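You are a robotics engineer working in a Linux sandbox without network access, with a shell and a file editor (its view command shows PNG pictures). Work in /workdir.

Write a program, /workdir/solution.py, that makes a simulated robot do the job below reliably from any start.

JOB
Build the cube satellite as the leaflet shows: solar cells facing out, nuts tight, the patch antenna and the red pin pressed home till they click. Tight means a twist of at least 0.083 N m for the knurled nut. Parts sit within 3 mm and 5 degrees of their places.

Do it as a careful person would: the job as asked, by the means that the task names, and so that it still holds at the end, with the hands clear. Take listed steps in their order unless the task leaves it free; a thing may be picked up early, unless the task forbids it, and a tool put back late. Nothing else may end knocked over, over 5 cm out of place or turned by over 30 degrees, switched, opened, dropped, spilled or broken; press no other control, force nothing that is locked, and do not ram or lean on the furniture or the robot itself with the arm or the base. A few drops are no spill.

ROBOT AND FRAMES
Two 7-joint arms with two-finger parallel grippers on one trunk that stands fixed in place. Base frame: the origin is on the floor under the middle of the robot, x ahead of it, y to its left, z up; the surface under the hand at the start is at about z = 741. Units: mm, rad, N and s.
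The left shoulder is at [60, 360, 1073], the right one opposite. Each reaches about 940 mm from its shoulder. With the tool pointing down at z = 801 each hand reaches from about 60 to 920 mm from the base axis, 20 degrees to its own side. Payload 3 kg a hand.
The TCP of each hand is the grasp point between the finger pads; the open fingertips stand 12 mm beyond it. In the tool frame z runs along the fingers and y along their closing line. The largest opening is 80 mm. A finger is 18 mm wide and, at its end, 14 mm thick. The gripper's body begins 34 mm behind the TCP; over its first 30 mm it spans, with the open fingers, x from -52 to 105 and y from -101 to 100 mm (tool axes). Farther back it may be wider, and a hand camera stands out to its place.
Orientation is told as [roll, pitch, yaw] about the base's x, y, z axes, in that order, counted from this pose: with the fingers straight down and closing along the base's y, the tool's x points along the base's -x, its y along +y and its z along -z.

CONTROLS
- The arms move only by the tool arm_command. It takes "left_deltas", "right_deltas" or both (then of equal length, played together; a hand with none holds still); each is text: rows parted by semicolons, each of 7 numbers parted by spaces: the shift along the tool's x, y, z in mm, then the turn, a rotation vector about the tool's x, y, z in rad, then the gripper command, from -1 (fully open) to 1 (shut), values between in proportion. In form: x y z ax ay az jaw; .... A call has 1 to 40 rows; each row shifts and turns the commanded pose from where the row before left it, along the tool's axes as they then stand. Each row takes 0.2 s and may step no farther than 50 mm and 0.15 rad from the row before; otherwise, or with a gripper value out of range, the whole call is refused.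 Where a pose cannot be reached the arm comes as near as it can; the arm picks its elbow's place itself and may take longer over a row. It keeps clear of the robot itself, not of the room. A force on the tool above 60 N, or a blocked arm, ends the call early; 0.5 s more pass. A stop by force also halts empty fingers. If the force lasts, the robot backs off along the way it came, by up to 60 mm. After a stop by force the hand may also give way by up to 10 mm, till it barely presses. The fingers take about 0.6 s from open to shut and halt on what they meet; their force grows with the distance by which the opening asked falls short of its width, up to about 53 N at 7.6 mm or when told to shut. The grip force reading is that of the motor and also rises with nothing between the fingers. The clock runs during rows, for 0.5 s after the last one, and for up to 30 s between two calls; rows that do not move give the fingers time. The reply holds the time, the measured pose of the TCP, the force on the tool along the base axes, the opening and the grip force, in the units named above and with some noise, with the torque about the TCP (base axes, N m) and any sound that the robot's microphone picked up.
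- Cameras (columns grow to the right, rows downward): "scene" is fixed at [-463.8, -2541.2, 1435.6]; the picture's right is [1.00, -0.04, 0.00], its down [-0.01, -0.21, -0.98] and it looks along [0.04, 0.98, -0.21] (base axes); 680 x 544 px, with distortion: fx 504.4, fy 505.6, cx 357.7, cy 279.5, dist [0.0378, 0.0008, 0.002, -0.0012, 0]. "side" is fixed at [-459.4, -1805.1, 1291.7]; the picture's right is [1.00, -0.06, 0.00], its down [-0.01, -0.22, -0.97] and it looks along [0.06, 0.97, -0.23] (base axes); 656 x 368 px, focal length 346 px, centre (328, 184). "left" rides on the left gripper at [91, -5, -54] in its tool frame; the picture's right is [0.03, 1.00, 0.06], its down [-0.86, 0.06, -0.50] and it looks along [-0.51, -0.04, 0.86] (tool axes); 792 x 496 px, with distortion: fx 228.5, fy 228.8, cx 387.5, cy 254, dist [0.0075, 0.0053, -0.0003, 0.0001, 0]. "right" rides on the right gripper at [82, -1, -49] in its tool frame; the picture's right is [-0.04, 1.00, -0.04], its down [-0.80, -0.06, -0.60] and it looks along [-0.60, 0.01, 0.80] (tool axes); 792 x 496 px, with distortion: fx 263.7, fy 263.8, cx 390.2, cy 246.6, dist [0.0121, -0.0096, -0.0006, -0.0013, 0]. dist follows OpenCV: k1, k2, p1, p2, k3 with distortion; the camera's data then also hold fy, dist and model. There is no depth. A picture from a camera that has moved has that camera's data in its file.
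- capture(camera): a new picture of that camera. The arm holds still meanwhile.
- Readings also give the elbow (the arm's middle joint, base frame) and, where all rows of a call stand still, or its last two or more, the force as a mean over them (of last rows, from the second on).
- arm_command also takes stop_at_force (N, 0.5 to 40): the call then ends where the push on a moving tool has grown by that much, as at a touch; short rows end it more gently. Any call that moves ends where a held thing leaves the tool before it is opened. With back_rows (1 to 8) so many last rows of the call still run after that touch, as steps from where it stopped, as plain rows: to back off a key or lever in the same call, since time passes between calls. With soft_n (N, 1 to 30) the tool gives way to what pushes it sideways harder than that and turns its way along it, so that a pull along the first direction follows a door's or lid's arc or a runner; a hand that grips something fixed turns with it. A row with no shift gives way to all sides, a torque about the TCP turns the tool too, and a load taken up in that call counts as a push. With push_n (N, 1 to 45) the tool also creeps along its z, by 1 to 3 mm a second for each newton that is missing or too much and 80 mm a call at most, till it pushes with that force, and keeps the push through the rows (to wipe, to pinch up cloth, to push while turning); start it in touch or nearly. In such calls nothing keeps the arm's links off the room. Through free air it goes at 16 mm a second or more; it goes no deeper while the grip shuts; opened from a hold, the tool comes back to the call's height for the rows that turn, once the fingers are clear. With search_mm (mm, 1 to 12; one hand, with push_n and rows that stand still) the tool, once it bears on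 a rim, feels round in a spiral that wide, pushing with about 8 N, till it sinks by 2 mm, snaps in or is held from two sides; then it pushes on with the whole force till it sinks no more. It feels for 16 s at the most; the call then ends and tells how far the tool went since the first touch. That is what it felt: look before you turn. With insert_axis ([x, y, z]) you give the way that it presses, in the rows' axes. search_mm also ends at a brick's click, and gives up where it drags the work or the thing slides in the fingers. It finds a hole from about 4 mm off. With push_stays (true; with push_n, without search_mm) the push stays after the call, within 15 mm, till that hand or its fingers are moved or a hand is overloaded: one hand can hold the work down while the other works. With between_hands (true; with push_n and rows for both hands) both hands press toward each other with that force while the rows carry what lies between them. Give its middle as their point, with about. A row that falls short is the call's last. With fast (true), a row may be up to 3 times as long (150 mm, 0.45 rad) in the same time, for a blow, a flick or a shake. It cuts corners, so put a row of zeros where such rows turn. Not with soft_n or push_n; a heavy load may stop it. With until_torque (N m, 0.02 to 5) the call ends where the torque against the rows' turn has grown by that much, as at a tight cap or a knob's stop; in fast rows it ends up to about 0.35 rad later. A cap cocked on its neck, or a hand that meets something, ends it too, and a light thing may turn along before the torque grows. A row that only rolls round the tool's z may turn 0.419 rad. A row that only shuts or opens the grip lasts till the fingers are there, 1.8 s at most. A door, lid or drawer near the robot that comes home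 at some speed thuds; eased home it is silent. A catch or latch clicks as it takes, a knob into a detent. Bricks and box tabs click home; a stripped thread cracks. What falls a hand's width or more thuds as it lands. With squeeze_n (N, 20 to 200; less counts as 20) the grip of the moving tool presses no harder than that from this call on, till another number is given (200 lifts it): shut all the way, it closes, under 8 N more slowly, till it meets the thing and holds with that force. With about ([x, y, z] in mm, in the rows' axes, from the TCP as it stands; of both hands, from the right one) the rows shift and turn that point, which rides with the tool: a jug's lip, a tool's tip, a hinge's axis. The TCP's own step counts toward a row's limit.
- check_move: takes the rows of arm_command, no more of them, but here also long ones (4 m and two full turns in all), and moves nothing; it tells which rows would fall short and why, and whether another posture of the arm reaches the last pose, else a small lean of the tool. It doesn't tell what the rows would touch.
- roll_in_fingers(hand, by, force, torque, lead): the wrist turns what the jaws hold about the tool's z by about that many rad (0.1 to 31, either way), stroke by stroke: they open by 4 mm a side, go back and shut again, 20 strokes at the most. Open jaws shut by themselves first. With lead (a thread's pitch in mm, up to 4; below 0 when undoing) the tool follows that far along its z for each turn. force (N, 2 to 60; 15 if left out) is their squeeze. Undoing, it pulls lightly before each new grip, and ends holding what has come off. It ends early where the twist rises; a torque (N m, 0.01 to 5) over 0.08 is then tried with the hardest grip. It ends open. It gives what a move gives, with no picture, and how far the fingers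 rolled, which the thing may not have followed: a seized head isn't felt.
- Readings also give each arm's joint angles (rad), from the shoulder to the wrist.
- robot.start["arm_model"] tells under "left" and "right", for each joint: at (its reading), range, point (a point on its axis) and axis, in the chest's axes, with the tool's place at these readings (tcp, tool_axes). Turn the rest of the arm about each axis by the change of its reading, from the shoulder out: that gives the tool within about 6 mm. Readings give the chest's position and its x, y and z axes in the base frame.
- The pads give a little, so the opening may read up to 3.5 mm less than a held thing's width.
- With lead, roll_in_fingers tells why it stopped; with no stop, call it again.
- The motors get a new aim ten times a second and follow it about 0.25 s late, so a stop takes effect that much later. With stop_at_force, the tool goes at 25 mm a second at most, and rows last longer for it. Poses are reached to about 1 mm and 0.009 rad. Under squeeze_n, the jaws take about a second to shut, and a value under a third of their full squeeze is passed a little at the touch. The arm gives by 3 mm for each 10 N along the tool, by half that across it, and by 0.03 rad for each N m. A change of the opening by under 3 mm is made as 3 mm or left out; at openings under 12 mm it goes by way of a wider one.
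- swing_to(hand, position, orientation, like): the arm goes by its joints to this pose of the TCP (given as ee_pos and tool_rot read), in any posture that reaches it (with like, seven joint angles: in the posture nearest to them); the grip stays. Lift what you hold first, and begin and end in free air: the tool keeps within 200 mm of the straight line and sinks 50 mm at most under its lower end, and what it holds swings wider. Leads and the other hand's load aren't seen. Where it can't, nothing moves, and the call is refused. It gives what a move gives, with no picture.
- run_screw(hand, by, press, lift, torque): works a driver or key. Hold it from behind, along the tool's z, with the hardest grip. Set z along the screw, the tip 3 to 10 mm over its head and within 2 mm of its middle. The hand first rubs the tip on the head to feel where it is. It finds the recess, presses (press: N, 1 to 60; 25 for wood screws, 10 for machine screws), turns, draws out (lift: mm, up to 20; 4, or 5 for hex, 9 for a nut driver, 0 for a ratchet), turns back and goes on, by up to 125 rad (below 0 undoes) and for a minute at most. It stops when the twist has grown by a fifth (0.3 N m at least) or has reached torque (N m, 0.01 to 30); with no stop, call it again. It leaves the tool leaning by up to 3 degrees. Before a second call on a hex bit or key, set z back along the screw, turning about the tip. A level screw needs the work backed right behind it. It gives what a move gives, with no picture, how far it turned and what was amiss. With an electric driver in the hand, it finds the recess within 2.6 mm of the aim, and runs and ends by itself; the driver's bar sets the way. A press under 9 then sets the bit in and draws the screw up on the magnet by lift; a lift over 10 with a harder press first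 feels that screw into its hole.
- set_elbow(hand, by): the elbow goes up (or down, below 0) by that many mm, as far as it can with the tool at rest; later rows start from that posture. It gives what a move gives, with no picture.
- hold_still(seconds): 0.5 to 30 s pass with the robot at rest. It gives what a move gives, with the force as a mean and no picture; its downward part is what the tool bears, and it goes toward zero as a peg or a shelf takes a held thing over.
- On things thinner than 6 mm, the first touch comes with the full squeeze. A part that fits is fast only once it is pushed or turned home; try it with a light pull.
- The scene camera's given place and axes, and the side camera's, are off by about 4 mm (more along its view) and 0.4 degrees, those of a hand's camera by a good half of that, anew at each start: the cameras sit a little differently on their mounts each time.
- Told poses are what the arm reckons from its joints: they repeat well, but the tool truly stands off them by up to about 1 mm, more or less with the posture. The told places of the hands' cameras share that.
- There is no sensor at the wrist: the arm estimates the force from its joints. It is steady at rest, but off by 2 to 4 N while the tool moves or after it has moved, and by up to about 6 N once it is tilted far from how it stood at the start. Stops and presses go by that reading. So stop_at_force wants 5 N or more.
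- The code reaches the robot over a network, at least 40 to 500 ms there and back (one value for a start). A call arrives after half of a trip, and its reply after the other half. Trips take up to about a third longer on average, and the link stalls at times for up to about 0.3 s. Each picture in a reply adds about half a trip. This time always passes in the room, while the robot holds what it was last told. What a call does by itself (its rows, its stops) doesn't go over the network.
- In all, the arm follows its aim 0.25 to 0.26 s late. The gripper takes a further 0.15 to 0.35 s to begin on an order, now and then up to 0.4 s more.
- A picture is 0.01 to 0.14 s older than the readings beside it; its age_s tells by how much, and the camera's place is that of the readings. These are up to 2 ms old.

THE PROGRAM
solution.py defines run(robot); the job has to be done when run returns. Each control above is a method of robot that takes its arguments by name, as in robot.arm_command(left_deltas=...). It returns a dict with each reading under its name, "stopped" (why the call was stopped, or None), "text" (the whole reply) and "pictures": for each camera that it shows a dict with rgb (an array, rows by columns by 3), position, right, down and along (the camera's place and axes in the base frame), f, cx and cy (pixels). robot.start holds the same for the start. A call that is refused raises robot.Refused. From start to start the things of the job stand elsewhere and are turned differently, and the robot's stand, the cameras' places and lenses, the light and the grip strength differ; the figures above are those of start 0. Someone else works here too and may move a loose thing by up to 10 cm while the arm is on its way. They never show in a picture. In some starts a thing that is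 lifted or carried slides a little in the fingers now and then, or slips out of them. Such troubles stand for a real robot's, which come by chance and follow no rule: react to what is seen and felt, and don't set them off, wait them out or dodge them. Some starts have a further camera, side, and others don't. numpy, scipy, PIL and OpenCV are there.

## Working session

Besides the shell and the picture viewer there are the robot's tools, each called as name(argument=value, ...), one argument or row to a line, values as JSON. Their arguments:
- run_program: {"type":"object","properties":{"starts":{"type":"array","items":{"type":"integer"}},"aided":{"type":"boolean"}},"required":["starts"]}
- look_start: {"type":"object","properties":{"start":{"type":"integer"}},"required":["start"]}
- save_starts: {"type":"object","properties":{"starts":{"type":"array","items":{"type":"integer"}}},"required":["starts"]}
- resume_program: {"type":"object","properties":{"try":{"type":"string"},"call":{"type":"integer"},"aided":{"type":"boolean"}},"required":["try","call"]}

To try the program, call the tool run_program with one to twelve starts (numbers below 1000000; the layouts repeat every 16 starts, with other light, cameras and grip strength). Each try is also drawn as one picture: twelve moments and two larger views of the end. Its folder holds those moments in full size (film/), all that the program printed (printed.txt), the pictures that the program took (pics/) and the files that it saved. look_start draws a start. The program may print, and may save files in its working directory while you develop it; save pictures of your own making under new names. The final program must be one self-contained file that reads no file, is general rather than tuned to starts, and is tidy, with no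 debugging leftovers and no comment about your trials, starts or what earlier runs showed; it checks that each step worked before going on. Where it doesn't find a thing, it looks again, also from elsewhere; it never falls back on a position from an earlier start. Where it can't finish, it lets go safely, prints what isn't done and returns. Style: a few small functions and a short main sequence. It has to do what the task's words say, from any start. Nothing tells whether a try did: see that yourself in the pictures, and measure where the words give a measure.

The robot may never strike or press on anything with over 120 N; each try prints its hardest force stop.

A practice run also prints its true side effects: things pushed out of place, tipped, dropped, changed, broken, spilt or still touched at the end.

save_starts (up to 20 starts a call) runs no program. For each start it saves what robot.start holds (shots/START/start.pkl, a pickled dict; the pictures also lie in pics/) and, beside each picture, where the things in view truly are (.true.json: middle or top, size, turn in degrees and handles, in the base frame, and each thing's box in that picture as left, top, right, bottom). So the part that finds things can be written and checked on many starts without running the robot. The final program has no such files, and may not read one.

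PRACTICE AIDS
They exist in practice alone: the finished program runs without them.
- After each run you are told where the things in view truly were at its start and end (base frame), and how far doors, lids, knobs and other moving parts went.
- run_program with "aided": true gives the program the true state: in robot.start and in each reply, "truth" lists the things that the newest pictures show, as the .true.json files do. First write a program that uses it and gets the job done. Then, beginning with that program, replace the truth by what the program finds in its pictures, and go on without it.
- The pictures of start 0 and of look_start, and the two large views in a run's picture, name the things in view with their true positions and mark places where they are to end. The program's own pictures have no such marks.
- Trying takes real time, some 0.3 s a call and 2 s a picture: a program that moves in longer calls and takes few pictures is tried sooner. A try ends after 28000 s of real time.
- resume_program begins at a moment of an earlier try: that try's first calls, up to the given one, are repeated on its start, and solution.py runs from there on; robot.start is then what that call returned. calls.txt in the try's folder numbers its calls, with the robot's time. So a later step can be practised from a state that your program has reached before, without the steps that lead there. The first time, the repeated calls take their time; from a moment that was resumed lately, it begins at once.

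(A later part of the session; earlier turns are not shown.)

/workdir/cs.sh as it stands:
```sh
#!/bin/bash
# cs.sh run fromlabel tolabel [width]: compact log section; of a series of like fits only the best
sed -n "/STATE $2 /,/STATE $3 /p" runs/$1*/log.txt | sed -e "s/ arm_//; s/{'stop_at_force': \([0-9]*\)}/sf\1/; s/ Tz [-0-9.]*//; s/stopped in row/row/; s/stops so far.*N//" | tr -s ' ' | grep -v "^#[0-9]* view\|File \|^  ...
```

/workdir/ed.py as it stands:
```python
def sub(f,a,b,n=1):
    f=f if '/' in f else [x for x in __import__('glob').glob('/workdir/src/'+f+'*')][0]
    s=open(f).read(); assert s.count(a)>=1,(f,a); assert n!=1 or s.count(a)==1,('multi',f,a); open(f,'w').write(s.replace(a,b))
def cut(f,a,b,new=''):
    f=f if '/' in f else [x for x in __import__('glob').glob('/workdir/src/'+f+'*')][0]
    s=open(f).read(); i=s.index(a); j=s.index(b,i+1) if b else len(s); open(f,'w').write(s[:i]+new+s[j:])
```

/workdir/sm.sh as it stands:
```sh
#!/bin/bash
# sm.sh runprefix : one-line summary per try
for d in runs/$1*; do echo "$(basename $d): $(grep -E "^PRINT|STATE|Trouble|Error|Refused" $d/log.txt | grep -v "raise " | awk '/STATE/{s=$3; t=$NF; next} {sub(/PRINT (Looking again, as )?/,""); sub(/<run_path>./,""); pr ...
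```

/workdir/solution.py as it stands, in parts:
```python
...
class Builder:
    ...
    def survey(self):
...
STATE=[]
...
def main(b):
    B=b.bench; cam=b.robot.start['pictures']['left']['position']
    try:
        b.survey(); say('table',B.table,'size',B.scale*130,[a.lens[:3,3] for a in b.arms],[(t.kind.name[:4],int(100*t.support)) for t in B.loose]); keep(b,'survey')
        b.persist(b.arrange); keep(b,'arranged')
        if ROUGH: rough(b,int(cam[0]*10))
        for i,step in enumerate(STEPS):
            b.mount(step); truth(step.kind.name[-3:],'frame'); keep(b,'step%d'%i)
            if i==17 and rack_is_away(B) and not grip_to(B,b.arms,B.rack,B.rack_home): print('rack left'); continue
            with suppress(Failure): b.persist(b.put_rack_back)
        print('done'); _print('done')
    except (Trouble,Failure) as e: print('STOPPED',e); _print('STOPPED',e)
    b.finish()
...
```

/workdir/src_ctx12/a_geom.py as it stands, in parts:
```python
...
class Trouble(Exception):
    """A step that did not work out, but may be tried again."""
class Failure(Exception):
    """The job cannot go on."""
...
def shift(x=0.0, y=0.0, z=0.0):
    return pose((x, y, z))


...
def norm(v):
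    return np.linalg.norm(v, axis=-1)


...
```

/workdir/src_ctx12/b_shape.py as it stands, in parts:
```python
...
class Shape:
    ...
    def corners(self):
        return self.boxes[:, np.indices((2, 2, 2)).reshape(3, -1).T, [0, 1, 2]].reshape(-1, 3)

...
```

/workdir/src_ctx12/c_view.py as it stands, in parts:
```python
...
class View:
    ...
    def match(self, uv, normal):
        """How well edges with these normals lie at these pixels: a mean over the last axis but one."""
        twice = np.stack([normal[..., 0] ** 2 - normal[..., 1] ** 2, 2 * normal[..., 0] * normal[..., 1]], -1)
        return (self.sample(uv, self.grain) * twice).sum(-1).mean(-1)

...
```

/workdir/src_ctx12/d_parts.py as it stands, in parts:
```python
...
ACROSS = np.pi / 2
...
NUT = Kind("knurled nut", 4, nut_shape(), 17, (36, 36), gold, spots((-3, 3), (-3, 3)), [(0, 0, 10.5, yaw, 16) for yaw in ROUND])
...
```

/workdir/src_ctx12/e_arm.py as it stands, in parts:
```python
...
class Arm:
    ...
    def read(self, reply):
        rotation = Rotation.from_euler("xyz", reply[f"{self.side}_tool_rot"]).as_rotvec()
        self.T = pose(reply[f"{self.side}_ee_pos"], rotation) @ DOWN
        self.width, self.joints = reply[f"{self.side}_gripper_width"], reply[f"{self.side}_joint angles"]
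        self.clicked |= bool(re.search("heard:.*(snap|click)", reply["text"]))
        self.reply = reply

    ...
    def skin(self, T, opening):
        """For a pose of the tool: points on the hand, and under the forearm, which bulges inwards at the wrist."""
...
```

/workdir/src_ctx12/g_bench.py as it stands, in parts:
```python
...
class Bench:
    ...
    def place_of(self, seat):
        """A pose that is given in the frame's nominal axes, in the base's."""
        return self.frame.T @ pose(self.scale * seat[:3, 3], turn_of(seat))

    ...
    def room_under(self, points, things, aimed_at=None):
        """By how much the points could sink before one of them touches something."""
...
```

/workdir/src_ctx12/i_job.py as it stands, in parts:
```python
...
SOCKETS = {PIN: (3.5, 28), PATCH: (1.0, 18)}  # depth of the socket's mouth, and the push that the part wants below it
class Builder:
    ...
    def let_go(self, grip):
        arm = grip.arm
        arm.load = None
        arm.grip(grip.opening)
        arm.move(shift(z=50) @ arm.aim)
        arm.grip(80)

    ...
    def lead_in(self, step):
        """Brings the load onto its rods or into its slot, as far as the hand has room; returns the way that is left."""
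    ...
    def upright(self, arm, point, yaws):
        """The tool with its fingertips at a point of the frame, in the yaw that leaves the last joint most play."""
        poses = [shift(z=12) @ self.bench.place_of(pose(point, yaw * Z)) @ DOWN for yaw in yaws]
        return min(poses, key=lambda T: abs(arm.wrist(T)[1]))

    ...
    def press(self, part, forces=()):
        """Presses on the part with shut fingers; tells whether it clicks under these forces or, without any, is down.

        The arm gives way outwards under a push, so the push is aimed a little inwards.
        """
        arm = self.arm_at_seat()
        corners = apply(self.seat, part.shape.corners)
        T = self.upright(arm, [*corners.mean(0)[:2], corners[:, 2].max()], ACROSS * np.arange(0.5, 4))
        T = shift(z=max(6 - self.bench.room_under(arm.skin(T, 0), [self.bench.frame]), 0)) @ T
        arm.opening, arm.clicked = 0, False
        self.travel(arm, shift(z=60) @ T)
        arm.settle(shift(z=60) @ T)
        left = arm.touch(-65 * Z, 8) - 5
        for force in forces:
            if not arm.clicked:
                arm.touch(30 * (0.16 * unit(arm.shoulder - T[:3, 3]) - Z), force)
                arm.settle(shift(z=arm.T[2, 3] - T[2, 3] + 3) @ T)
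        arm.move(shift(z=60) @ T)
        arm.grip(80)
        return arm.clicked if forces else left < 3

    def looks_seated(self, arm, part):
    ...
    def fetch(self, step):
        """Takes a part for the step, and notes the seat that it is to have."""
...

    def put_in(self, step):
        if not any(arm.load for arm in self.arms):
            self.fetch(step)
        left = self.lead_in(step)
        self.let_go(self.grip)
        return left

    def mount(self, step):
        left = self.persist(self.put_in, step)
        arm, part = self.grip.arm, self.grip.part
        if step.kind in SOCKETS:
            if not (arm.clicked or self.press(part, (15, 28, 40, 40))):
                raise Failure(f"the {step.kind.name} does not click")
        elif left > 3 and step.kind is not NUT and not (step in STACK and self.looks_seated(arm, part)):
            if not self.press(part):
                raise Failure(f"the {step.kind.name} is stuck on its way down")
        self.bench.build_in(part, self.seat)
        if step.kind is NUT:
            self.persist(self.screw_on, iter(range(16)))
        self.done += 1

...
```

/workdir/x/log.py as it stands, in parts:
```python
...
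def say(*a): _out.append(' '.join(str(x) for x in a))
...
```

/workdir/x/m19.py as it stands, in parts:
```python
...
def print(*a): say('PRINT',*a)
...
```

View /workdir/v/t.png

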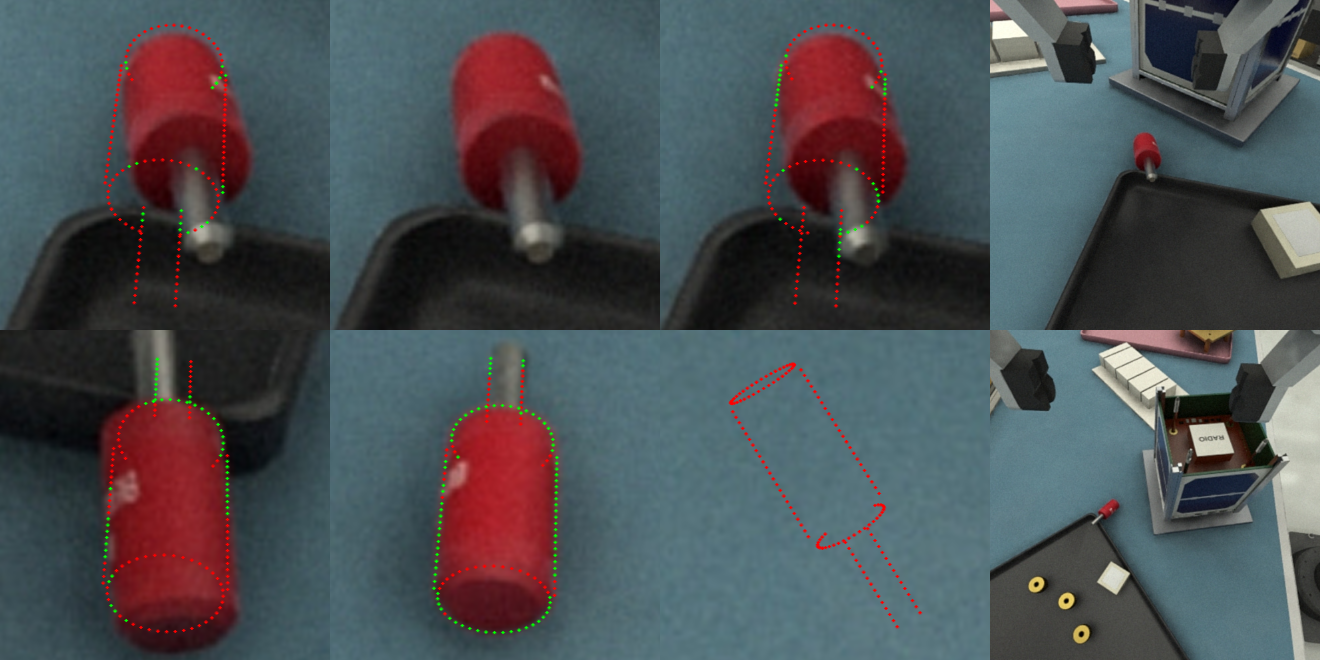

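```bash
cd /workdir && python3 - <<'E'
import glob,re
names='bat sp sp com sp sp rad pan pan pan pan deck nut nut nut nut pin patch end'.split()
for d in sorted(glob.glob('runs/0[3-4]*')):
    if d<'runs/037': continue
    try: L=open(d+'/log.txt').read().split('\n')
    except: continue
    st=None; out=[]; fr=None
    for i,l in enumerate(L):
        m=re.match(r'=== STATE (\S+)',l)
        if m: st=m.group(1)
        m=re.search(r'true satellite frame \[([-\d.]+), ([-\d.]+)',l)
        if m: fr=[float(x) for x in m.groups()]
        if 'left the tool' in l:
            p=[float(x) for x in re.search(r'\[([^\]]*)\] F',l).group(1).split()]
            what=names[int(st[4:])+1] if st.startswith('step') else {'survey':'arr','arranged':'bat'}[st]
            out.append('%s d%s'%(what,round(((p[0]-fr[0])**2+(p[1]-fr[1])**2)**.5) if fr else '?'))
    end=[l for l in L if 'STOPPED' in l]
    if out or end: print(d[5:],out,(st,end[0][14:60]) if end else '')
E
```

```text
037_start55 [] ('step14', 'the troubles do not end')
037_start57 [] ('step4', 'the troubles do not end')
037_start58 [] ('step15', 'the troubles do not end')
037_start59 ['pan d188', 'pan d202'] ('step13', 'the troubles do not end')
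038_start68 ['rad d190', 'nut d53'] ('step14', 'the troubles do not end')
039_start68 ['nut d10', 'nut d43'] ('step11', 'the troubles do not end')
039_start72 ['pin d154'] 
039_start73 ['arr d?', 'bat d?'] 
039_start77 ['arr d?'] 
040_start82 ['com d481'] 
043_start107 ['deck d409'] 
043_start95 ['arr d?'] 
043_start97 ['com d559'] 
043_start99 ['com d403', 'pan d181'] ('step6', 'the troubles do not end')
044_start105 ['nut d100'] 
044_start111 ['arr d?', 'rad d487'] ('step5', 'the troubles do not end')
044_start115 [] ('step15', 'the troubles do not end')
045_start105 ['sp d403'] 
045_start111 ['deck d91'] 
045_start113 ['com d570'] 
045_start95 ['pan d45'] ('step7', 'the troubles do not end')
```

```bash
cd /workdir && python3 - <<'E'
import glob,re,collections
names='bat sp sp com sp sp rad pan pan pan pan deck nut nut nut nut pin patch end'.split()
C=collections.Counter()
for d in sorted(glob.glob('runs/04*')):
    try: L=open(d+'/log.txt').read().split('\n')
    except: continue
    st=None
    for i,l in enumerate(L):
        m=re.match(r'=== STATE (\S+)',l)
        if m:
            st=m.group(1); what=names[int(st[4:])+1] if st.startswith('step') else {'survey':'arr','arranged':'bat'}[st]; C[what,'n']+=1
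        if "'stop_at_force': 8}" in l: C[what,'FORCE' if 'FORCE' in l else 'none']+=1
print(sorted(C.items()))
E
grep -h "stop_at_force': 8}" runs/045_start116/log.txt | head -8 | cut -c1-170
```

```text
#367 r arm_ {'stop_at_force': 8} [560.4   2.  886. ] F [0.6 0.4 1. ] Tz -0.09 w 0.0 33.5 q0.5,0.2 stopped in row 2 (right hand): FORCETraceback (most recent call last):
  File "<stdin>", line 11, in <module>
KeyError: 'upset'
```

```bash
cd /workdir && python3 - <<'E'
import glob,re,collections
names='bat sp sp com sp sp rad pan pan pan pan deck nut nut nut nut pin patch end'.split()
C=collections.Counter()
for d in sorted(glob.glob('runs/04*')):
    try: L=open(d+'/log.txt').read().split('\n')
    except: continue
    st=None
    for i,l in enumerate(L):
        m=re.match(r'=== STATE (\S+)',l)
        if m and m.group(1)!='upset':
            st=m.group(1); what=names[int(st[4:])+1] if st.startswith('step') else {'survey':'arr','arranged':'bat'}[st]; C[what,'n']+=1
        if "'stop_at_force': 8}" in l: C[what,'FORCE' if 'FORCE' in l else 'none']+=1
print(sorted(C.items()))
E
./cs.sh 045_start116 step6 step7 160 | grep -v panel_in_slot | grep -v best_slid | tail -22
```

```text
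[(('arr', 'n'), 44), (('bat', 'n'), 44), (('com', 'n'), 44), (('deck', 'FORCE'), 21), (('deck', 'n'), 41), (('end', 'n'), 40), (('nut', 'n'), 164), (('pan', 'n'), 167), (('patch', 'FORCE'), 20), (('patch', 'n'), 40), (('pin', 'FORCE'), 32), (('pin', 'n'), 41), (('rad', 'n'), 44), (('sp', 'n'), 176)]
#179 r [743.6 -7.1 868.4] F [-0.7 0.8 0.4] w 31.7 0.0 q0.9,0.0 
#180 r [743.6 -7.3 849. ] F [-0.5 0.9 0.5] w 12.6 0.0 q1.0,0.0 
#181 r sf10 [743.7 -6.9 824.6] F [-0.3 1. 1.9] w 12.6 0.0 q1.0,0.0 
#182 r {'squeeze_n': 200} [743.7 -6.8 824.7] F [-0.3 0.9 1.9] w 1.0 47.3 q1.0,0.0 
#183 r [566.9 -5.1 953.8] F [-1. -0.5 0.9] w 0.6 46.4 q0.4,0.3 
 fit 404 firm solar panel [45] sup 0.60 at [566.39 -5.16 865.02] 51.6 moved [-0.21 0.15 -0.01] [-0.11 -0.03 0.12]
 fit 411 follow frame [45] sup 0.53 at [532.84 22.29 731.7 ] 51.7 moved [ 0.22 -0.79 -0.03] [0. 0. 0.13]
#185 l [ 384.8 190.3 1002.6] F [ 1.8 2. -0.5] w 79.5 0.0 q-0.6,0.2 
#187 l [ 420.5 480.4 1079.8] F [0. 0. 0.6] w 79.5 0.0 q-0.5,0.3 
 fit 416 watch frame [46] sup 0.53 at [532.78 22.33 731.65] 51.7 moved [ 0. 0. -0.] [-0. 0. -0.]
 fit 417 firm solar panel [45, 46] sup 0.54 at [565.89 -5.74 865.02] 51.5 moved [-0.96 0.18 -0.02] [-0.09 -0.05 0.07]
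#188 r [568.3 -4.2 947.3] F [-1.5 -0.7 1.2] w 0.6 47.1 q0.4,0.3 
#189 r sf12 [568.2 -4.2 841.4] F [-2.5 -0.1 5.6] w 0.6 46.6 q0.6,0.2 
#190 r [568.1 -4.2 841.4] F [-0.5 0.4 1.6] w 12.6 0.1 q0.6,0.2 
#191 r [568.2 -4.3 889.8] F [-0.1 0.5 -1.2] w 12.6 0.0 q0.5,0.3 
#192 r [568.3 -4.1 889.9] F [-0.1 0.6 -1.3] w 80.0 0.1 q0.5,0.3 
 true satellite frame [533.0, 23.0, 792.0] 52.0 0 [732.0, 852.0]
 true solar panel [568.0, -4.0, 792.0] 52.0 0 [748.0, 836.0]
 true solar panel [758.0, 23.0, 781.0] -25.0 1 [737.0, 825.0]
 true solar panel [772.0, 52.0, 781.0] -25.0 1 [737.0, 825.0]
 true solar panel [786.0, 82.0, 781.0] -25.0 1 [737.0, 825.0]
=== STATE step7 call 192 t 431.4 443.7 real 634
```

```bash
cd /workdir && python3 - <<'E'
from ed import *
sub('i_','''        T = self.upright(arm, [*corners.mean(0)[:2], corners[:, 2].max()], ACROSS * np.arange(0.5, 4))
        T = shift(z=max(6 - self.bench.room_under(arm.skin(T, 0), [self.bench.frame]), 0)) @ T
''','''        T = self.upright(arm, [*corners.mean(0)[:2], corners[:, 2].max()], ACROSS * np.arange(0.5, 4))
        out_of_reach = max(6 - self.bench.room_under(arm.skin(T, 0), [self.bench.frame]), 0)
        T = shift(z=out_of_reach) @ T
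''')
sub('i_','''        return arm.clicked if forces else left < 3
''','''        return arm.clicked if forces else -5 - out_of_reach < left < 3
''')
sub('i_','''    def put_in(self, step):
        if not any(arm.load for arm in self.arms):
            self.fetch(step)
        left = self.lead_in(step)
        self.let_go(self.grip)
        return left
''','''    def put_in(self, step):
        """Returns how far above its seat the part left the fingers. One that slips right over its guides may still go down."""
        if not any(arm.load for arm in self.arms):
            self.fetch(step)
        grip, left = self.grip, step.entry
        try:
            left = self.lead_in(step)
        except Trouble:
            aside = norm((grip.arm.T - self.bench.place_of(self.seat) @ grip.tool)[:2, 3])
            if grip.arm.load or aside > 4 or step.kind in (NUT, *SOCKETS):
                raise
        self.let_go(grip)
        return left
''')
sub('i_','''                raise Failure(f"the {step.kind.name} is stuck on its way down")''','''                raise Failure(f"the {step.kind.name} is not down in its seat")''')
E
cat > x/m20.py <<'E'
exec(open('/workdir/x/m19.py').read()) if False else None
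E
cp x/m19.py x/m20.py && cat >> x/m20.py <<'E'
_inspect=Builder.inspect
def inspect(b,arm,doubtful):
    if b.done in DROP and b.done not in dropped:
        dropped.append(b.done); say('DROP',b.done)
        arm.load=None; arm.grip(b.grip.opening); arm.aim=arm.T
        raise Trouble('let fall')
    return _inspect(b,arm,doubtful)
Builder.inspect=inspect
DROP=(3,8,11); dropped=[]
E
python3 mk.py x/m20.py; cat mk.py | head -40
```

```text
import glob,sys,pickle,base64,zlib
# usage: mk.py [x/main.py [rundir label]...]   (no args: clean final program)
s=''.join(open(f).read() for f in sorted(glob.glob('/workdir/src/*.py')))
if len(sys.argv)>1:
    st=[]
    for run,label in zip(sys.argv[2::2],sys.argv[3::2]):
        for call,z in pickle.load(open(glob.glob(f'/workdir/runs/{run}*/states.pkl')[0],'rb')).items():
            if pickle.loads(zlib.decompress(z))['label']==label: st.append((call,base64.b64encode(z).decode())); print(run,label,'call',call)
    s+='\n\nSTATE=%r\n'%(st,)+open('/workdir/x/log.py').read()+open(sys.argv[1]).read()
open('/workdir/solution.py','w').write(s)
```

```bash
cd /workdir && python3 - <<'E'
s=open('x/m20.py').read()
s=s.replace("DROP=(3,8,11); dropped=[]","DROP=[]; dropped=[]").replace("    try:\n        b.survey()","    DROP[:]=[(8,11),(7,10,11),(6,9),(3,4,8)][int(cam[0]*10)%4]; say('DROPS',DROP)\n    try:\n        b.survey()")
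open('x/m20.py','w').write(s)
E
python3 mk.py x/m20.py; grep -n "DROP" solution.py
```

```text
1819:    DROP[:]=[(8,11),(7,10,11),(6,9),(3,4,8)][int(cam[0]*10)%4]; say('DROPS',DROP)
1834:    if b.done in DROP and b.done not in dropped:
1835:        dropped.append(b.done); say('DROP',b.done)
1840:DROP=[]; dropped=[]
```

run_program(
  starts=[118,119,120,121],
  aided=true,
)

```text
start 118: the program ran to its end; ended at 1043 s after 401 calls; force stops 0; side effects: none; picture: runs/046_start118/film.png
truly, at the start (base frame, mm): satellite frame middle [688.0, 39.0, 809.0], turned -88.0 degrees; battery board middle [886.0, 323.0, 767.0], turned -74.0 degrees; spacer bar middle [830.0, -350.0, 767.0], turned 102.0 degrees; spacer bar middle [809.0, -387.0, 767.0], turned 66.0 degrees; computer board middle [889.0, 186.0, 767.0], turned -55.0 degrees; spacer bar middle [782.0, -433.0, 767.0], turned -88.0 degrees; spacer bar middle [805.0, -471.0, 767.0], turned -55.0 degrees; radio board middle [747.0, 202.0, 761.0], turned -33.0 degrees; antenna deck middle [764.0, 367.0, 776.0], turned -2.0 degrees; solar panel middle [715.0, -170.0, 798.0], turned -94.0 degrees; solar panel middle [747.0, -172.0, 798.0], turned -94.0 degrees; solar panel middle [780.0, -174.0, 798.0], turned -94.0 degrees; solar panel middle [812.0, -177.0, 798.0], turned -94.0 degrees; knurled nut middle [762.0, -332.0, 762.0], turned -23.0 degrees; knurled nut middle [750.0, -363.0, 762.0], turned 69.0 degrees; knurled nut middle [737.0, -391.0, 762.0], turned 107.0 degrees
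truly, at the end (base frame, mm): satellite frame middle [680.0, 10.0, 809.0], turned -104.0 degrees; battery board middle [681.0, 10.0, 784.0], turned -104.0 degrees; spacer bar middle [677.0, -20.0, 813.0], turned -105.0 degrees; spacer bar middle [676.0, -20.0, 785.0], turned -104.0 degrees; computer board middle [681.0, 10.0, 811.0], turned -104.0 degrees; spacer bar middle [689.0, 40.0, 785.0], turned 76.0 degrees; spacer bar middle [689.0, 40.0, 813.0], turned 76.0 degrees; radio board middle [681.0, 10.0, 833.0], turned -104.0 degrees; antenna deck middle [680.0, 11.0, 850.0], turned -104.0 degrees; solar panel middle [638.0, 22.0, 809.0], turned -104.0 degrees; solar panel middle [670.0, -32.0, 809.0], turned -14.0 degrees; solar panel middle [691.0, 53.0, 809.0], turned 166.0 degrees; solar panel middle [723.0, 0.0, 809.0], turned 76.0 degrees; knurled nut middle [650.0, -13.0, 867.0], turned -136.0 degrees; knurled nut middle [661.0, 47.0, 867.0], turned -35.0 degrees; knurled nut middle [703.0, -27.0, 867.0], turned 3.0 degrees
done

start 119: the program ran to its end; ended at 1022 s after 395 calls; force stops 0; side effects: none; picture: runs/046_start119/film.png
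truly, at the start (base frame, mm): satellite frame middle [631.0, -86.0, 799.0], turned 95.0 degrees; battery board middle [661.0, 323.0, 756.0], turned -1.0 degrees; spacer bar middle [772.0, -315.0, 756.0], turned -109.0 degrees; spacer bar middle [741.0, -334.0, 756.0], turned 54.0 degrees; computer board middle [814.0, 192.0, 756.0], turned 31.0 degrees; spacer bar middle [749.0, -372.0, 756.0], turned 87.0 degrees; spacer bar middle [734.0, -421.0, 756.0], turned 50.0 degrees; radio board middle [684.0, 164.0, 750.0], turned -176.0 degrees; antenna deck middle [790.0, 310.0, 765.0], turned 59.0 degrees; solar panel middle [816.0, -54.0, 787.0], turned -108.0 degrees; solar panel middle [847.0, -64.0, 787.0], turned -108.0 degrees; solar panel middle [878.0, -74.0, 787.0], turned -108.0 degrees; solar panel middle [910.0, -84.0, 787.0], turned -108.0 degrees; knurled nut middle [695.0, -298.0, 751.0], turned -40.0 degrees; knurled nut middle [669.0, -309.0, 751.0], turned -7.0 degrees; knurled nut middle [689.0, -363.0, 751.0], turned 106.0 degrees
truly, at the end (base frame, mm): satellite frame middle [643.0, -21.0, 799.0], turned 80.0 degrees; battery board middle [643.0, -21.0, 773.0], turned 80.0 degrees; spacer bar middle [646.0, 11.0, 802.0], turned -100.0 degrees; computer board middle [644.0, -20.0, 801.0], turned 80.0 degrees; radio board middle [644.0, -20.0, 823.0], turned 80.0 degrees; antenna deck middle [644.0, -20.0, 841.0], turned 80.0 degrees; solar panel middle [652.0, 23.0, 799.0], turned 170.0 degrees; solar panel middle [600.0, -13.0, 799.0], turned -100.0 degrees; solar panel middle [636.0, -64.0, 799.0], turned -10.0 degrees; solar panel middle [687.0, -28.0, 799.0], turned 80.0 degrees; knurled nut middle [673.0, 6.0, 858.0], turned 40.0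 degrees; knurled nut middle [610.0, -46.0, 858.0], turned 73.0 degrees; knurled nut middle [666.0, -56.0, 858.0], turned -170.0 degrees; knurled nut middle [617.0, 16.0, 858.0], turned -130.0 degrees; patch antenna middle [644.0, -20.0, 864.0], turned -10.0 degrees; safety pin middle [677.0, -26.0, 857.0], turned -90.0 degrees
done

start 120: the program ran to its end; ended at 886 s after 419 calls; force stops 0; side effects: none; picture: runs/046_start120/film.png
truly, at the start (base frame, mm): satellite frame middle [786.0, 24.0, 803.0], turned 88.0 degrees; battery board middle [777.0, 228.0, 758.0], turned 73.0 degrees; spacer bar middle [801.0, -257.0, 757.0], turned -72.0 degrees; spacer bar middle [798.0, -313.0, 757.0], turned 105.0 degrees; computer board middle [663.0, 411.0, 758.0], turned 68.0 degrees; spacer bar middle [765.0, -348.0, 757.0], turned 90.0 degrees; spacer bar middle [795.0, -393.0, 757.0], turned 80.0 degrees; radio board middle [627.0, 267.0, 751.0], turned 145.0 degrees; antenna deck middle [806.0, 380.0, 768.0], turned -101.0 degrees; solar panel middle [803.0, -131.0, 791.0], turned -69.0 degrees; solar panel middle [836.0, -119.0, 791.0], turned -69.0 degrees; solar panel middle [868.0, -107.0, 791.0], turned -69.0 degrees; solar panel middle [900.0, -94.0, 791.0], turned -69.0 degrees; knurled nut middle [730.0, -256.0, 752.0], turned 71.0 degrees; knurled nut middle [734.0, -292.0, 752.0], turned 123.0 degrees; knurled nut middle [707.0, -333.0, 752.0], turned -35.0 degrees
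truly, at the end (base frame, mm): satellite frame middle [661.0, 49.0, 803.0], turned 58.0 degrees; battery board middle [661.0, 50.0, 776.0], turned 58.0 degrees; spacer bar middle [675.0, 79.0, 807.0], turned -122.0 degrees; computer board middle [662.0, 50.0, 806.0], turned 58.0 degrees; radio board middle [661.0, 50.0, 829.0], turned 58.0 degrees; antenna deck middle [661.0, 50.0, 847.0], turned 58.0 degrees; solar panel middle [701.0, 25.0, 803.0], turned 58.0 degrees; solar panel middle [622.0, 74.0, 803.0], turned -122.0 degrees; solar panel middle [637.0, 10.0, 803.0], turned -32.0 degrees; solar panel middle [686.0, 89.0, 803.0], turned 148.0 degrees; knurled nut middle [669.0, 6.0, 865.0], turned 129.0 degrees; knurled nut middle [700.0, 63.0, 865.0], turned -179.0 degrees; knurled nut middle [650.0, 95.0, 865.0], turned 23.0 degrees; knurled nut middle [619.0, 37.0, 865.0], turned 27.0 degrees; patch antenna middle [661.0, 50.0, 871.0], turned 58.0 degrees; safety pin middle [691.0, 31.0, 862.0], turned -149.0 degrees
done

start 121: the program ran to its end; ended at 941 s after 415 calls; force stops 0; side effects: none; picture: runs/046_start121/film.png
truly, at the start (base frame, mm): satellite frame middle [668.0, -30.0, 799.0], turned -138.0 degrees; battery board middle [821.0, 232.0, 754.0], turned 103.0 degrees; spacer bar middle [851.0, -318.0, 753.0], turned 110.0 degrees; spacer bar middle [865.0, -360.0, 753.0], turned 91.0 degrees; computer board middle [688.0, 375.0, 754.0], turned -58.0 degrees; spacer bar middle [830.0, -399.0, 753.0], turned 89.0 degrees; spacer bar middle [822.0, -445.0, 753.0], turned 123.0 degrees; radio board middle [692.0, 229.0, 747.0], turned -86.0 degrees; antenna deck middle [846.0, 389.0, 764.0], turned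 -55.0 degrees; solar panel middle [804.0, -186.0, 787.0], turned -98.0 degrees; solar panel middle [839.0, -191.0, 787.0], turned -98.0 degrees; solar panel middle [873.0, -196.0, 787.0], turned -98.0 degrees; solar panel middle [907.0, -200.0, 787.0], turned -98.0 degrees; knurled nut middle [796.0, -293.0, 748.0], turned -28.0 degrees; knurled nut middle [767.0, -350.0, 748.0], turned 14.0 degrees; knurled nut middle [774.0, -399.0, 748.0], turned -45.0 degrees
truly, at the end (base frame, mm): satellite frame middle [669.0, -33.0, 799.0], turned -136.0 degrees; battery board middle [668.0, -33.0, 772.0], turned -137.0 degrees; spacer bar middle [693.0, -10.0, 802.0], turned -136.0 degrees; spacer bar middle [647.0, -58.0, 802.0], turned -136.0 degrees; computer board middle [668.0, -33.0, 801.0], turned -136.0 degrees; spacer bar middle [648.0, -58.0, 773.0], turned -136.0 degrees; spacer bar middle [692.0, -10.0, 773.0], turned -137.0 degrees; radio board middle [669.0, -33.0, 824.0], turned -137.0 degrees; antenna deck middle [669.0, -32.0, 842.0], turned -136.0 degrees; solar panel middle [637.0, 1.0, 799.0], turned -136.0 degrees; solar panel middle [635.0, -65.0, 799.0], turned -47.0 degrees; solar panel middle [701.0, -66.0, 799.0], turned 43.0 degrees; solar panel middle [702.0, 0.0, 799.0], turned 134.0 degrees; knurled nut middle [627.0, -37.0, 861.0], turned -125.0 degrees; knurled nut middle [668.0, -80.0, 861.0], turned -122.0 degrees; knurled nut middle [672.0, 11.0, 861.0], turned -120.0 degrees
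done
```

```bash
cd /workdir && ./sm.sh 046; for d in runs/046*; do grep -E "DROP|stop_at_force': (8|18)\}|heard: thud" $d/log.txt | sed -e "s/ arm_//; s/{'stop_at_force': \([0-9]*\)}/sf\1/; s/ Tz [-0-9.]*//; s/stopped in row/row/" | tr -s ' ' | cut -c1-130; done
```

```text
046_start118: [step2] computer board moved; [step17] done; real 1160
046_start119: [step17] done; real 1143
046_start120: [step5] Trouble: a thing slipped from the fingers; [step17] done; real 1136
046_start121: [step15] red pin moved; [step17] done; real 1311
DROPS [6, 9]
DROP 6
DROP 9
#244 r sf8 [695. 53.1 864.6] F [ 0.9 -0.5 0.6] w 0.0 21.4 q1.2,1.0 row 3 (right hand): FORCE
#363 r sf8 [650.1 19.7 901.5] F [ 0.6 -0.6 1.3] w 0.0 24.3 q1.0,1.0 row 2 (right hand): FORCE
#392 r sf18 [681.5 10.6 882.3] F [ 0. -1.2 0.1] w 22.6 30.6 q1.0,0.8 row 7 (right hand): FORCE
DROPS [8, 11]
DROP 8
#209 r sf8 [600.7 -12.9 856. ] F [1. 0.7 2.1] w 0.0 47.9 q0.6,0.3 row 3 (right hand): FORCE
DROP 11
#268 l sf8 [646.6 -20.8 875.9] F [2.5 0.5 3.6] w 0.0 44.0 q0.7,-0.1 row 3 (left hand): FORCE
#368 r sf8 [677.5 -25.9 893.2] F [ 0. -0.5 1.1] w 0.0 48.0 q0.7,0.2 row 2 (right hand): FORCE
#382 r sf18 [643.8 -19.7 877.4] F [0.2 0.7 0.9] w 22.7 62.3 q0.7,0.5 row 6 (right hand): FORCE
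#390 r sf18 [643.5 -19.9 873.6] F [ 0.7 -0.3 -1.6] w 22.7 62.4 q0.7,0.5 heard: snap | row 7 (right hand): FORCE
DROPS [6, 9]
DROP 6
DROP 9
#254 r sf8 [636.5 10.8 861.2] F [-0.7 -1.2 0.5] w 0.0 35.3 q0.7,0.3 row 3 (right hand): FORCE
#395 l sf8 [692.3 30.9 901.6] F [-1.5 0.6 1.1] w 0.0 39.4 q0.7,0.0 row 2 (left hand): FORCE
#414 r sf18 [656. 52.2 880. ] F [-0.9 -0.9 0.1] w 24.0 50.9 q-0.9,2.5 heard: snap | row 6 (right hand): FORCE
DROPS [6, 9]
DROP 6
DROP 9
#215 r [699.4 -65.4 966.2] F [ 0.5 0.9 -0.5] w 12.8 0.1 q0.7,0.6 heard: thud
#221 r sf8 [699.6 -64.7 857.8] F [-0.9 -0.4 -0.7] w 0.0 51.3 q0.9,0.7 row 3 (right hand): FORCE
```

```bash
cd /workdir && python3 mk.py && python3 - <<'E'
import ast,re,collections
s=open('solution.py').read(); t=ast.parse(s)
words=collections.Counter(re.findall(r'[A-Za-z_]\w*',re.sub(r'""".*?"""','',s,flags=re.S)))
for n in ast.walk(t):
    if isinstance(n,(ast.FunctionDef,ast.ClassDef)) and words[n.name]<2: print('unused',n.name)
for n in t.body:
    if isinstance(n,ast.Assign):
        for x in ast.walk(n.targets[0]):
            if isinstance(x,ast.Name) and words[x.id]<2: print('unused',x.id)
    if isinstance(n,(ast.Import,ast.ImportFrom)):
        for a in n.names:
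            if words[a.asname or a.name]<2: print('unused import',a.name)
print(len(s.split('\n')),max(map(len,s.split('\n'))))
E
grep -n "#" solution.py | grep -v "# ---"; cp solution.py clean_047.py
```

```text
unused run
1739 135
1313:SOCKETS = {PIN: (3.5, 28), PATCH: (1.0, 18)}  # depth of the socket's mouth, and the push that the part wants below it
```

run_program(
  starts=[130,131,132,133],
)

```text
start 130: the program ran to its end; ended at 916 s after 323 calls; force stops 0; side effects: cube deck on the floor; picture: runs/047_start130/film.png
truly, at the start (base frame, mm): satellite frame middle [837.0, 9.0, 797.0], turned -30.0 degrees; battery board middle [873.0, 294.0, 754.0], turned -13.0 degrees; spacer bar middle [809.0, -275.0, 753.0], turned 68.0 degrees; spacer bar middle [810.0, -304.0, 753.0], turned -116.0 degrees; computer board middle [857.0, 419.0, 754.0], turned -151.0 degrees; spacer bar middle [815.0, -338.0, 753.0], turned -109.0 degrees; spacer bar middle [800.0, -401.0, 753.0], turned -147.0 degrees; radio board middle [770.0, 246.0, 747.0], turned 104.0 degrees; antenna deck middle [741.0, 400.0, 763.0], turned 93.0 degrees; solar panel middle [707.0, -152.0, 785.0], turned -100.0 degrees; solar panel middle [740.0, -158.0, 785.0], turned -100.0 degrees; solar panel middle [773.0, -164.0, 785.0], turned -100.0 degrees; solar panel middle [806.0, -169.0, 785.0], turned -100.0 degrees; knurled nut middle [749.0, -239.0, 748.0], turned 167.0 degrees; knurled nut middle [711.0, -315.0, 748.0], turned -73.0 degrees; knurled nut middle [736.0, -338.0, 748.0], turned 24.0 degrees
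truly, at the end (base frame, mm): satellite frame middle [671.0, 21.0, 797.0], turned 0.0 degrees; battery board middle [671.0, 21.0, 771.0], turned 0.0 degrees; computer board middle [671.0, 20.0, 799.0], turned 0.0 degrees; radio board middle [671.0, 21.0, 822.0], turned 0.0 degrees; antenna deck middle [734.0, 1951.0, 18.0], turned 141.0 degrees; solar panel middle [671.0, -24.0, 797.0], turned 0.0 degrees; solar panel middle [671.0, 66.0, 797.0], turned -180.0 degrees; solar panel middle [626.0, 21.0, 797.0], turned -89.0 degrees; solar panel middle [716.0, 21.0, 797.0], turned 90.0 degrees; knurled nut middle [749.0, -239.0, 748.0], turned 167.0 degrees; knurled nut middle [711.0, -315.0, 748.0], turned -73.0 degrees; knurled nut middle [736.0, -338.0, 748.0], turned 24.0 degrees; knurled nut middle [734.0, -377.0, 748.0], turned -101.0 degrees; patch antenna middle [673.0, -306.0, 745.0], turned -100.0 degrees; safety pin middle [692.0, 135.0, 742.0], turned -17.0 degrees
Trouble: a thing slipped from the fingers
Trouble: there is no antenna deck to be taken
Trouble: there is no antenna deck to be taken
Trouble: there is no antenna deck to be taken
Trouble: there is no antenna deck to be taken
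Trouble: there is no antenna deck to be taken
Trouble: there is no antenna deck to be taken
Trouble: there is no antenna deck to be taken
Stopped: the troubles do not end
Not done: antenna deck
Not done: knurled nut
Not done: knurled nut
Not done: knurled nut
Not done: knurled nut
Not done: red pin
Not done: patch antenna

start 131: the program ran to its end; ended at 1792 s after 749 calls; force stops 0; side effects: none; picture: runs/047_start131/film.png
truly, at the start (base frame, mm): satellite frame middle [782.0, 80.0, 809.0], turned -107.0 degrees; battery board middle [788.0, -414.0, 765.0], turned -172.0 degrees; spacer bar middle [792.0, 275.0, 765.0], turned 147.0 degrees; spacer bar middle [755.0, 303.0, 765.0], turned -180.0 degrees; computer board middle [789.0, -287.0, 765.0], turned 130.0 degrees; spacer bar middle [713.0, 297.0, 765.0], turned -21.0 degrees; spacer bar middle [659.0, 287.0, 765.0], turned -180.0 degrees; radio board middle [646.0, -399.0, 759.0], turned -42.0 degrees; antenna deck middle [668.0, -274.0, 775.0], turned -93.0 degrees; solar panel middle [732.0, -65.0, 797.0], turned -101.0 degrees; solar panel middle [765.0, -72.0, 797.0], turned -101.0 degrees; solar panel middle [798.0, -79.0, 797.0], turned -101.0 degrees; solar panel middle [831.0, -85.0, 797.0], turned -101.0 degrees; knurled nut middle [800.0, 349.0, 760.0], turned 58.0 degrees; knurled nut middle [753.0, 365.0, 760.0], turned -104.0 degrees; knurled nut middle [700.0, 354.0, 760.0], turned -12.0 degrees
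truly, at the end (base frame, mm): satellite frame middle [646.0, 86.0, 809.0], turned -99.0 degrees; battery board middle [646.0, 86.0, 782.0], turned -99.0 degrees; computer board middle [646.0, 86.0, 811.0], turned -99.0 degrees; radio board middle [646.0, 87.0, 833.0], turned -99.0 degrees; antenna deck middle [645.0, 86.0, 851.0], turned -99.0 degrees; solar panel middle [602.0, 94.0, 808.0], turned -99.0 degrees; solar panel middle [639.0, 42.0, 808.0], turned -9.0 degrees; solar panel middle [653.0, 131.0, 808.0], turned 171.0 degrees; solar panel middle [690.0, 79.0, 808.0], turned 81.0 degrees; knurled nut middle [616.0, 59.0, 865.0], turned 4.0 degrees; knurled nut middle [622.0, 122.0, 865.0], turned -142.0 degrees; knurled nut middle [673.0, 50.0, 865.0], turned -55.0 degrees; knurled nut middle [679.0, 113.0, 865.0], turned -104.0 degrees; patch antenna middle [645.0, 86.0, 875.0], turned -9.0 degrees; safety pin middle [611.0, 91.0, 866.0], turned 151.0 degrees

start 132: the program ran to its end; ended at 1475 s after 536 calls; force stops 0; side effects: none; picture: runs/047_start132/film.png
truly, at the start (base frame, mm): satellite frame middle [668.0, 68.0, 792.0], turned 22.0 degrees; battery board middle [735.0, 299.0, 750.0], turned 101.0 degrees; spacer bar middle [765.0, -185.0, 749.0], turned 128.0 degrees; spacer bar middle [769.0, -242.0, 749.0], turned -1.0 degrees; computer board middle [724.0, 412.0, 750.0], turned -169.0 degrees; spacer bar middle [831.0, -268.0, 749.0], turned 130.0 degrees; spacer bar middle [861.0, -296.0, 749.0], turned 105.0 degrees; radio board middle [598.0, 287.0, 743.0], turned 76.0 degrees; antenna deck middle [600.0, 404.0, 759.0], turned 51.0 degrees; solar panel middle [752.0, -47.0, 781.0], turned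 -73.0 degrees; solar panel middle [784.0, -38.0, 781.0], turned -73.0 degrees; solar panel middle [815.0, -28.0, 781.0], turned -73.0 degrees; solar panel middle [846.0, -19.0, 781.0], turned -73.0 degrees; knurled nut middle [722.0, -246.0, 744.0], turned 103.0 degrees; knurled nut middle [740.0, -301.0, 744.0], turned -123.0 degrees; knurled nut middle [767.0, -337.0, 744.0], turned 2.0 degrees
truly, at the end (base frame, mm): satellite frame middle [608.0, 86.0, 792.0], turned -32.0 degrees; battery board middle [608.0, 85.0, 766.0], turned -32.0 degrees; computer board middle [608.0, 85.0, 794.0], turned -32.0 degrees; radio board middle [608.0, 85.0, 816.0], turned -32.0 degrees; antenna deck middle [608.0, 86.0, 834.0], turned -32.0 degrees; solar panel middle [585.0, 48.0, 792.0], turned -32.0 degrees; solar panel middle [631.0, 123.0, 792.0], turned 148.0 degrees; solar panel middle [571.0, 109.0, 792.0], turned -122.0 degrees; solar panel middle [646.0, 62.0, 792.0], turned 58.0 degrees; knurled nut middle [597.0, 126.0, 847.0], turned 5.0 degrees; knurled nut middle [740.0, -301.0, 744.0], turned -123.0 degrees; knurled nut middle [767.0, -337.0, 744.0], turned 2.0 degrees; knurled nut middle [804.0, -330.0, 744.0], turned -29.0 degrees; patch antenna middle [720.0, -345.0, 742.0], turned -60.0 degrees; safety pin middle [649.0, -79.0, 739.0], turned -174.0 degrees; pink kit tray middle [675.0, 373.0, 738.0], turned -92.0 degrees
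Trouble: the frame is not where it was expected
Trouble: the frame is not where it was expected
Trouble: the arm met something
Trouble: the frame is not where it was expected
Trouble: the arm met something
Trouble: the arm met something
Stopped: the nut does not get tight
Not done: knurled nut
Not done: knurled nut
Not done: knurled nut
Not done: knurled nut
Not done: red pin
Not done: patch antenna

start 133: the program ran to its end; ended at 2208 s after 797 calls; force stops 0; side effects: none; picture: runs/047_start133/film.png
truly, at the start (base frame, mm): satellite frame middle [705.0, 78.0, 812.0], turned -111.0 degrees; battery board middle [791.0, 274.0, 768.0], turned 91.0 degrees; spacer bar middle [780.0, -252.0, 767.0], turned 78.0 degrees; spacer bar middle [790.0, -285.0, 767.0], turned 88.0 degrees; computer board middle [646.0, 391.0, 768.0], turned -179.0 degrees; spacer bar middle [785.0, -324.0, 767.0], turned 73.0 degrees; spacer bar middle [800.0, -367.0, 767.0], turned 101.0 degrees; radio board middle [659.0, 270.0, 762.0], turned -27.0 degrees; antenna deck middle [771.0, 393.0, 778.0], turned 66.0 degrees; solar panel middle [761.0, -71.0, 801.0], turned -93.0 degrees; solar panel middle [795.0, -73.0, 801.0], turned -93.0 degrees; solar panel middle [829.0, -75.0, 801.0], turned -93.0 degrees; solar panel middle [863.0, -77.0, 801.0], turned -93.0 degrees; knurled nut middle [718.0, -216.0, 762.0], turned 132.0 degrees; knurled nut middle [700.0, -260.0, 762.0], turned 116.0 degrees; knurled nut middle [707.0, -307.0, 762.0], turned 43.0 degrees
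truly, at the end (base frame, mm): satellite frame middle [653.0, 69.0, 813.0], turned -80.0 degrees; battery board middle [653.0, 69.0, 786.0], turned -80.0 degrees; spacer bar middle [663.0, 38.0, 816.0], turned 100.0 degrees; spacer bar middle [662.0, 38.0, 787.0], turned -80.0 degrees; computer board middle [653.0, 69.0, 815.0], turned -80.0 degrees; spacer bar middle [647.0, 101.0, 787.0], turned -81.0 degrees; spacer bar middle [648.0, 101.0, 816.0], turned -80.0 degrees; radio board middle [653.0, 70.0, 838.0], turned -80.0 degrees; antenna deck middle [654.0, 69.0, 856.0], turned -80.0 degrees; solar panel middle [608.0, 61.0, 812.0], turned -80.0 degrees; solar panel middle [661.0, 24.0, 812.0], turned 10.0 degrees; solar panel middle [645.0, 114.0, 812.0], turned -170.0 degrees; solar panel middle [698.0, 77.0, 812.0], turned 100.0 degrees; knurled nut middle [634.0, 33.0, 874.0], turned 49.0 degrees; knurled nut middle [677.0, 106.0, 870.0], turned 25.0 degrees; knurled nut middle [691.0, 43.0, 870.0], turned 98.0 degrees
Trouble: a thing slipped from the fingers
Trouble: a thing slipped from the fingers
Trouble: the knurled nut is not where it was expected
Trouble: the knurled nut is not in the fingers
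Trouble: the nut is not on its rod
Trouble: the nut is not on its rod
Trouble: the nut is not on its rod
Trouble: the nut is not on its rod
Trouble: the nut is not on its rod
Trouble: the nut is not on its rod
Trouble: the nut is not on its rod
Trouble: the nut is not on its rod
Stopped: the troubles do not end
Not done: knurled nut
Not done: red pin
Not done: patch antenna
```

```bash
cd /workdir; head -c 1500 runs/047_start132/calls.txt; echo; grep -n "roll_in" runs/047_start132/calls.txt | cut -c1-420 | head -30; cat pv.py
```

```text
1 2.7 s arm_command
2 4.7 s arm_command
3 5.1 s capture
4 7.8 s arm_command
5 8.1 s capture
6 11.7 s arm_command
7 14.3 s arm_command
8 14.6 s capture
9 17.3 s arm_command
10 17.7 s capture
11 28.2 s arm_command
12 28.5 s capture
13 31.5 s arm_command
14 31.8 s capture
15 34.8 s arm_command
16 35.2 s capture
17 38.2 s arm_command
18 38.5 s capture
19 41.5 s arm_command
20 41.8 s capture
21 44.8 s arm_command
22 48.0 s arm_command
23 51.7 s arm_command
24 52.0 s capture
25 55.0 s arm_command
26 55.3 s capture
27 58.3 s arm_command
28 58.6 s capture
29 61.7 s arm_command
30 62.0 s capture
31 65.0 s arm_command
32 65.3 s capture
33 98.1 s arm_command
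34 98.5 s capture
35 100.2 s arm_command
36 102.2 s arm_command
37 104.2 s arm_command
38 110.6 s arm_command
39 113.3 s arm_command
40 114.8 s arm_command
41 116.2 s arm_command
42 117.7 s arm_command
43 118.0 s capture
44 120.2 s arm_command
45 123.5 s arm_command
46 127.7 s arm_command
47 128.0 s capture
48 130.1 s arm_command
49 132.1 s arm_command
50 133.5 s arm_command
51 139.6 s arm_command
52 141.2 s arm_command
53 142.7 s arm_command
54 144.7 s arm_command
55 145.1 s capture
56 147.4 s arm_command
57 151.0 s arm_command
58 154.6 s arm_command
59 154.9 s capture
60 157.1 s arm_command
61 159.1 s arm_command
62 161.2 s arm_command
63 166.1 s arm_command
64 166.4 s capture
65 168.3 s arm_command
66 171.5 s arm_command
67 173.0 s arm_command
68 174.4 s arm_command
69 176.5 s arm_command
70 176.8 s capture
71 178.7 s arm_command
352:352 899.5 s roll_in_fingers
369:369 939.3 s roll_in_fingers
386:386 978.5 s roll_in_fingers
403:403 1018.7 s roll_in_fingers
427:427 1099.8 s roll_in_fingers
452:452 1191.6 s roll_in_fingers
473:473 1261.0 s roll_in_fingers
475:475 1271.4 s roll_in_fingers
499:499 1355.6 s roll_in_fingers
520:520 1422.4 s roll_in_fingers
import sys,cv2,numpy as np,glob
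d=glob.glob(f'/workdir/runs/{sys.argv[1]}*')[0]; cols=int(sys.argv[2]); ims=[]
for a in sys.argv[3:]:
    im=cv2.imread(glob.glob(f'{d}/pics/{int(a):03d}_[lr]*.png')[0])[::-1,::-1].copy(); cv2.putText(im,a,(8,24),0,.8,(0,0,255),2); ims.append(im)
while len(ims)%cols: ims.append(0*ims[0])
cv2.imwrite('/workdir/v/t.png',np.vstack([np.hstack(ims[i:i+cols]) for i in range(0,len(ims),cols)]))
```

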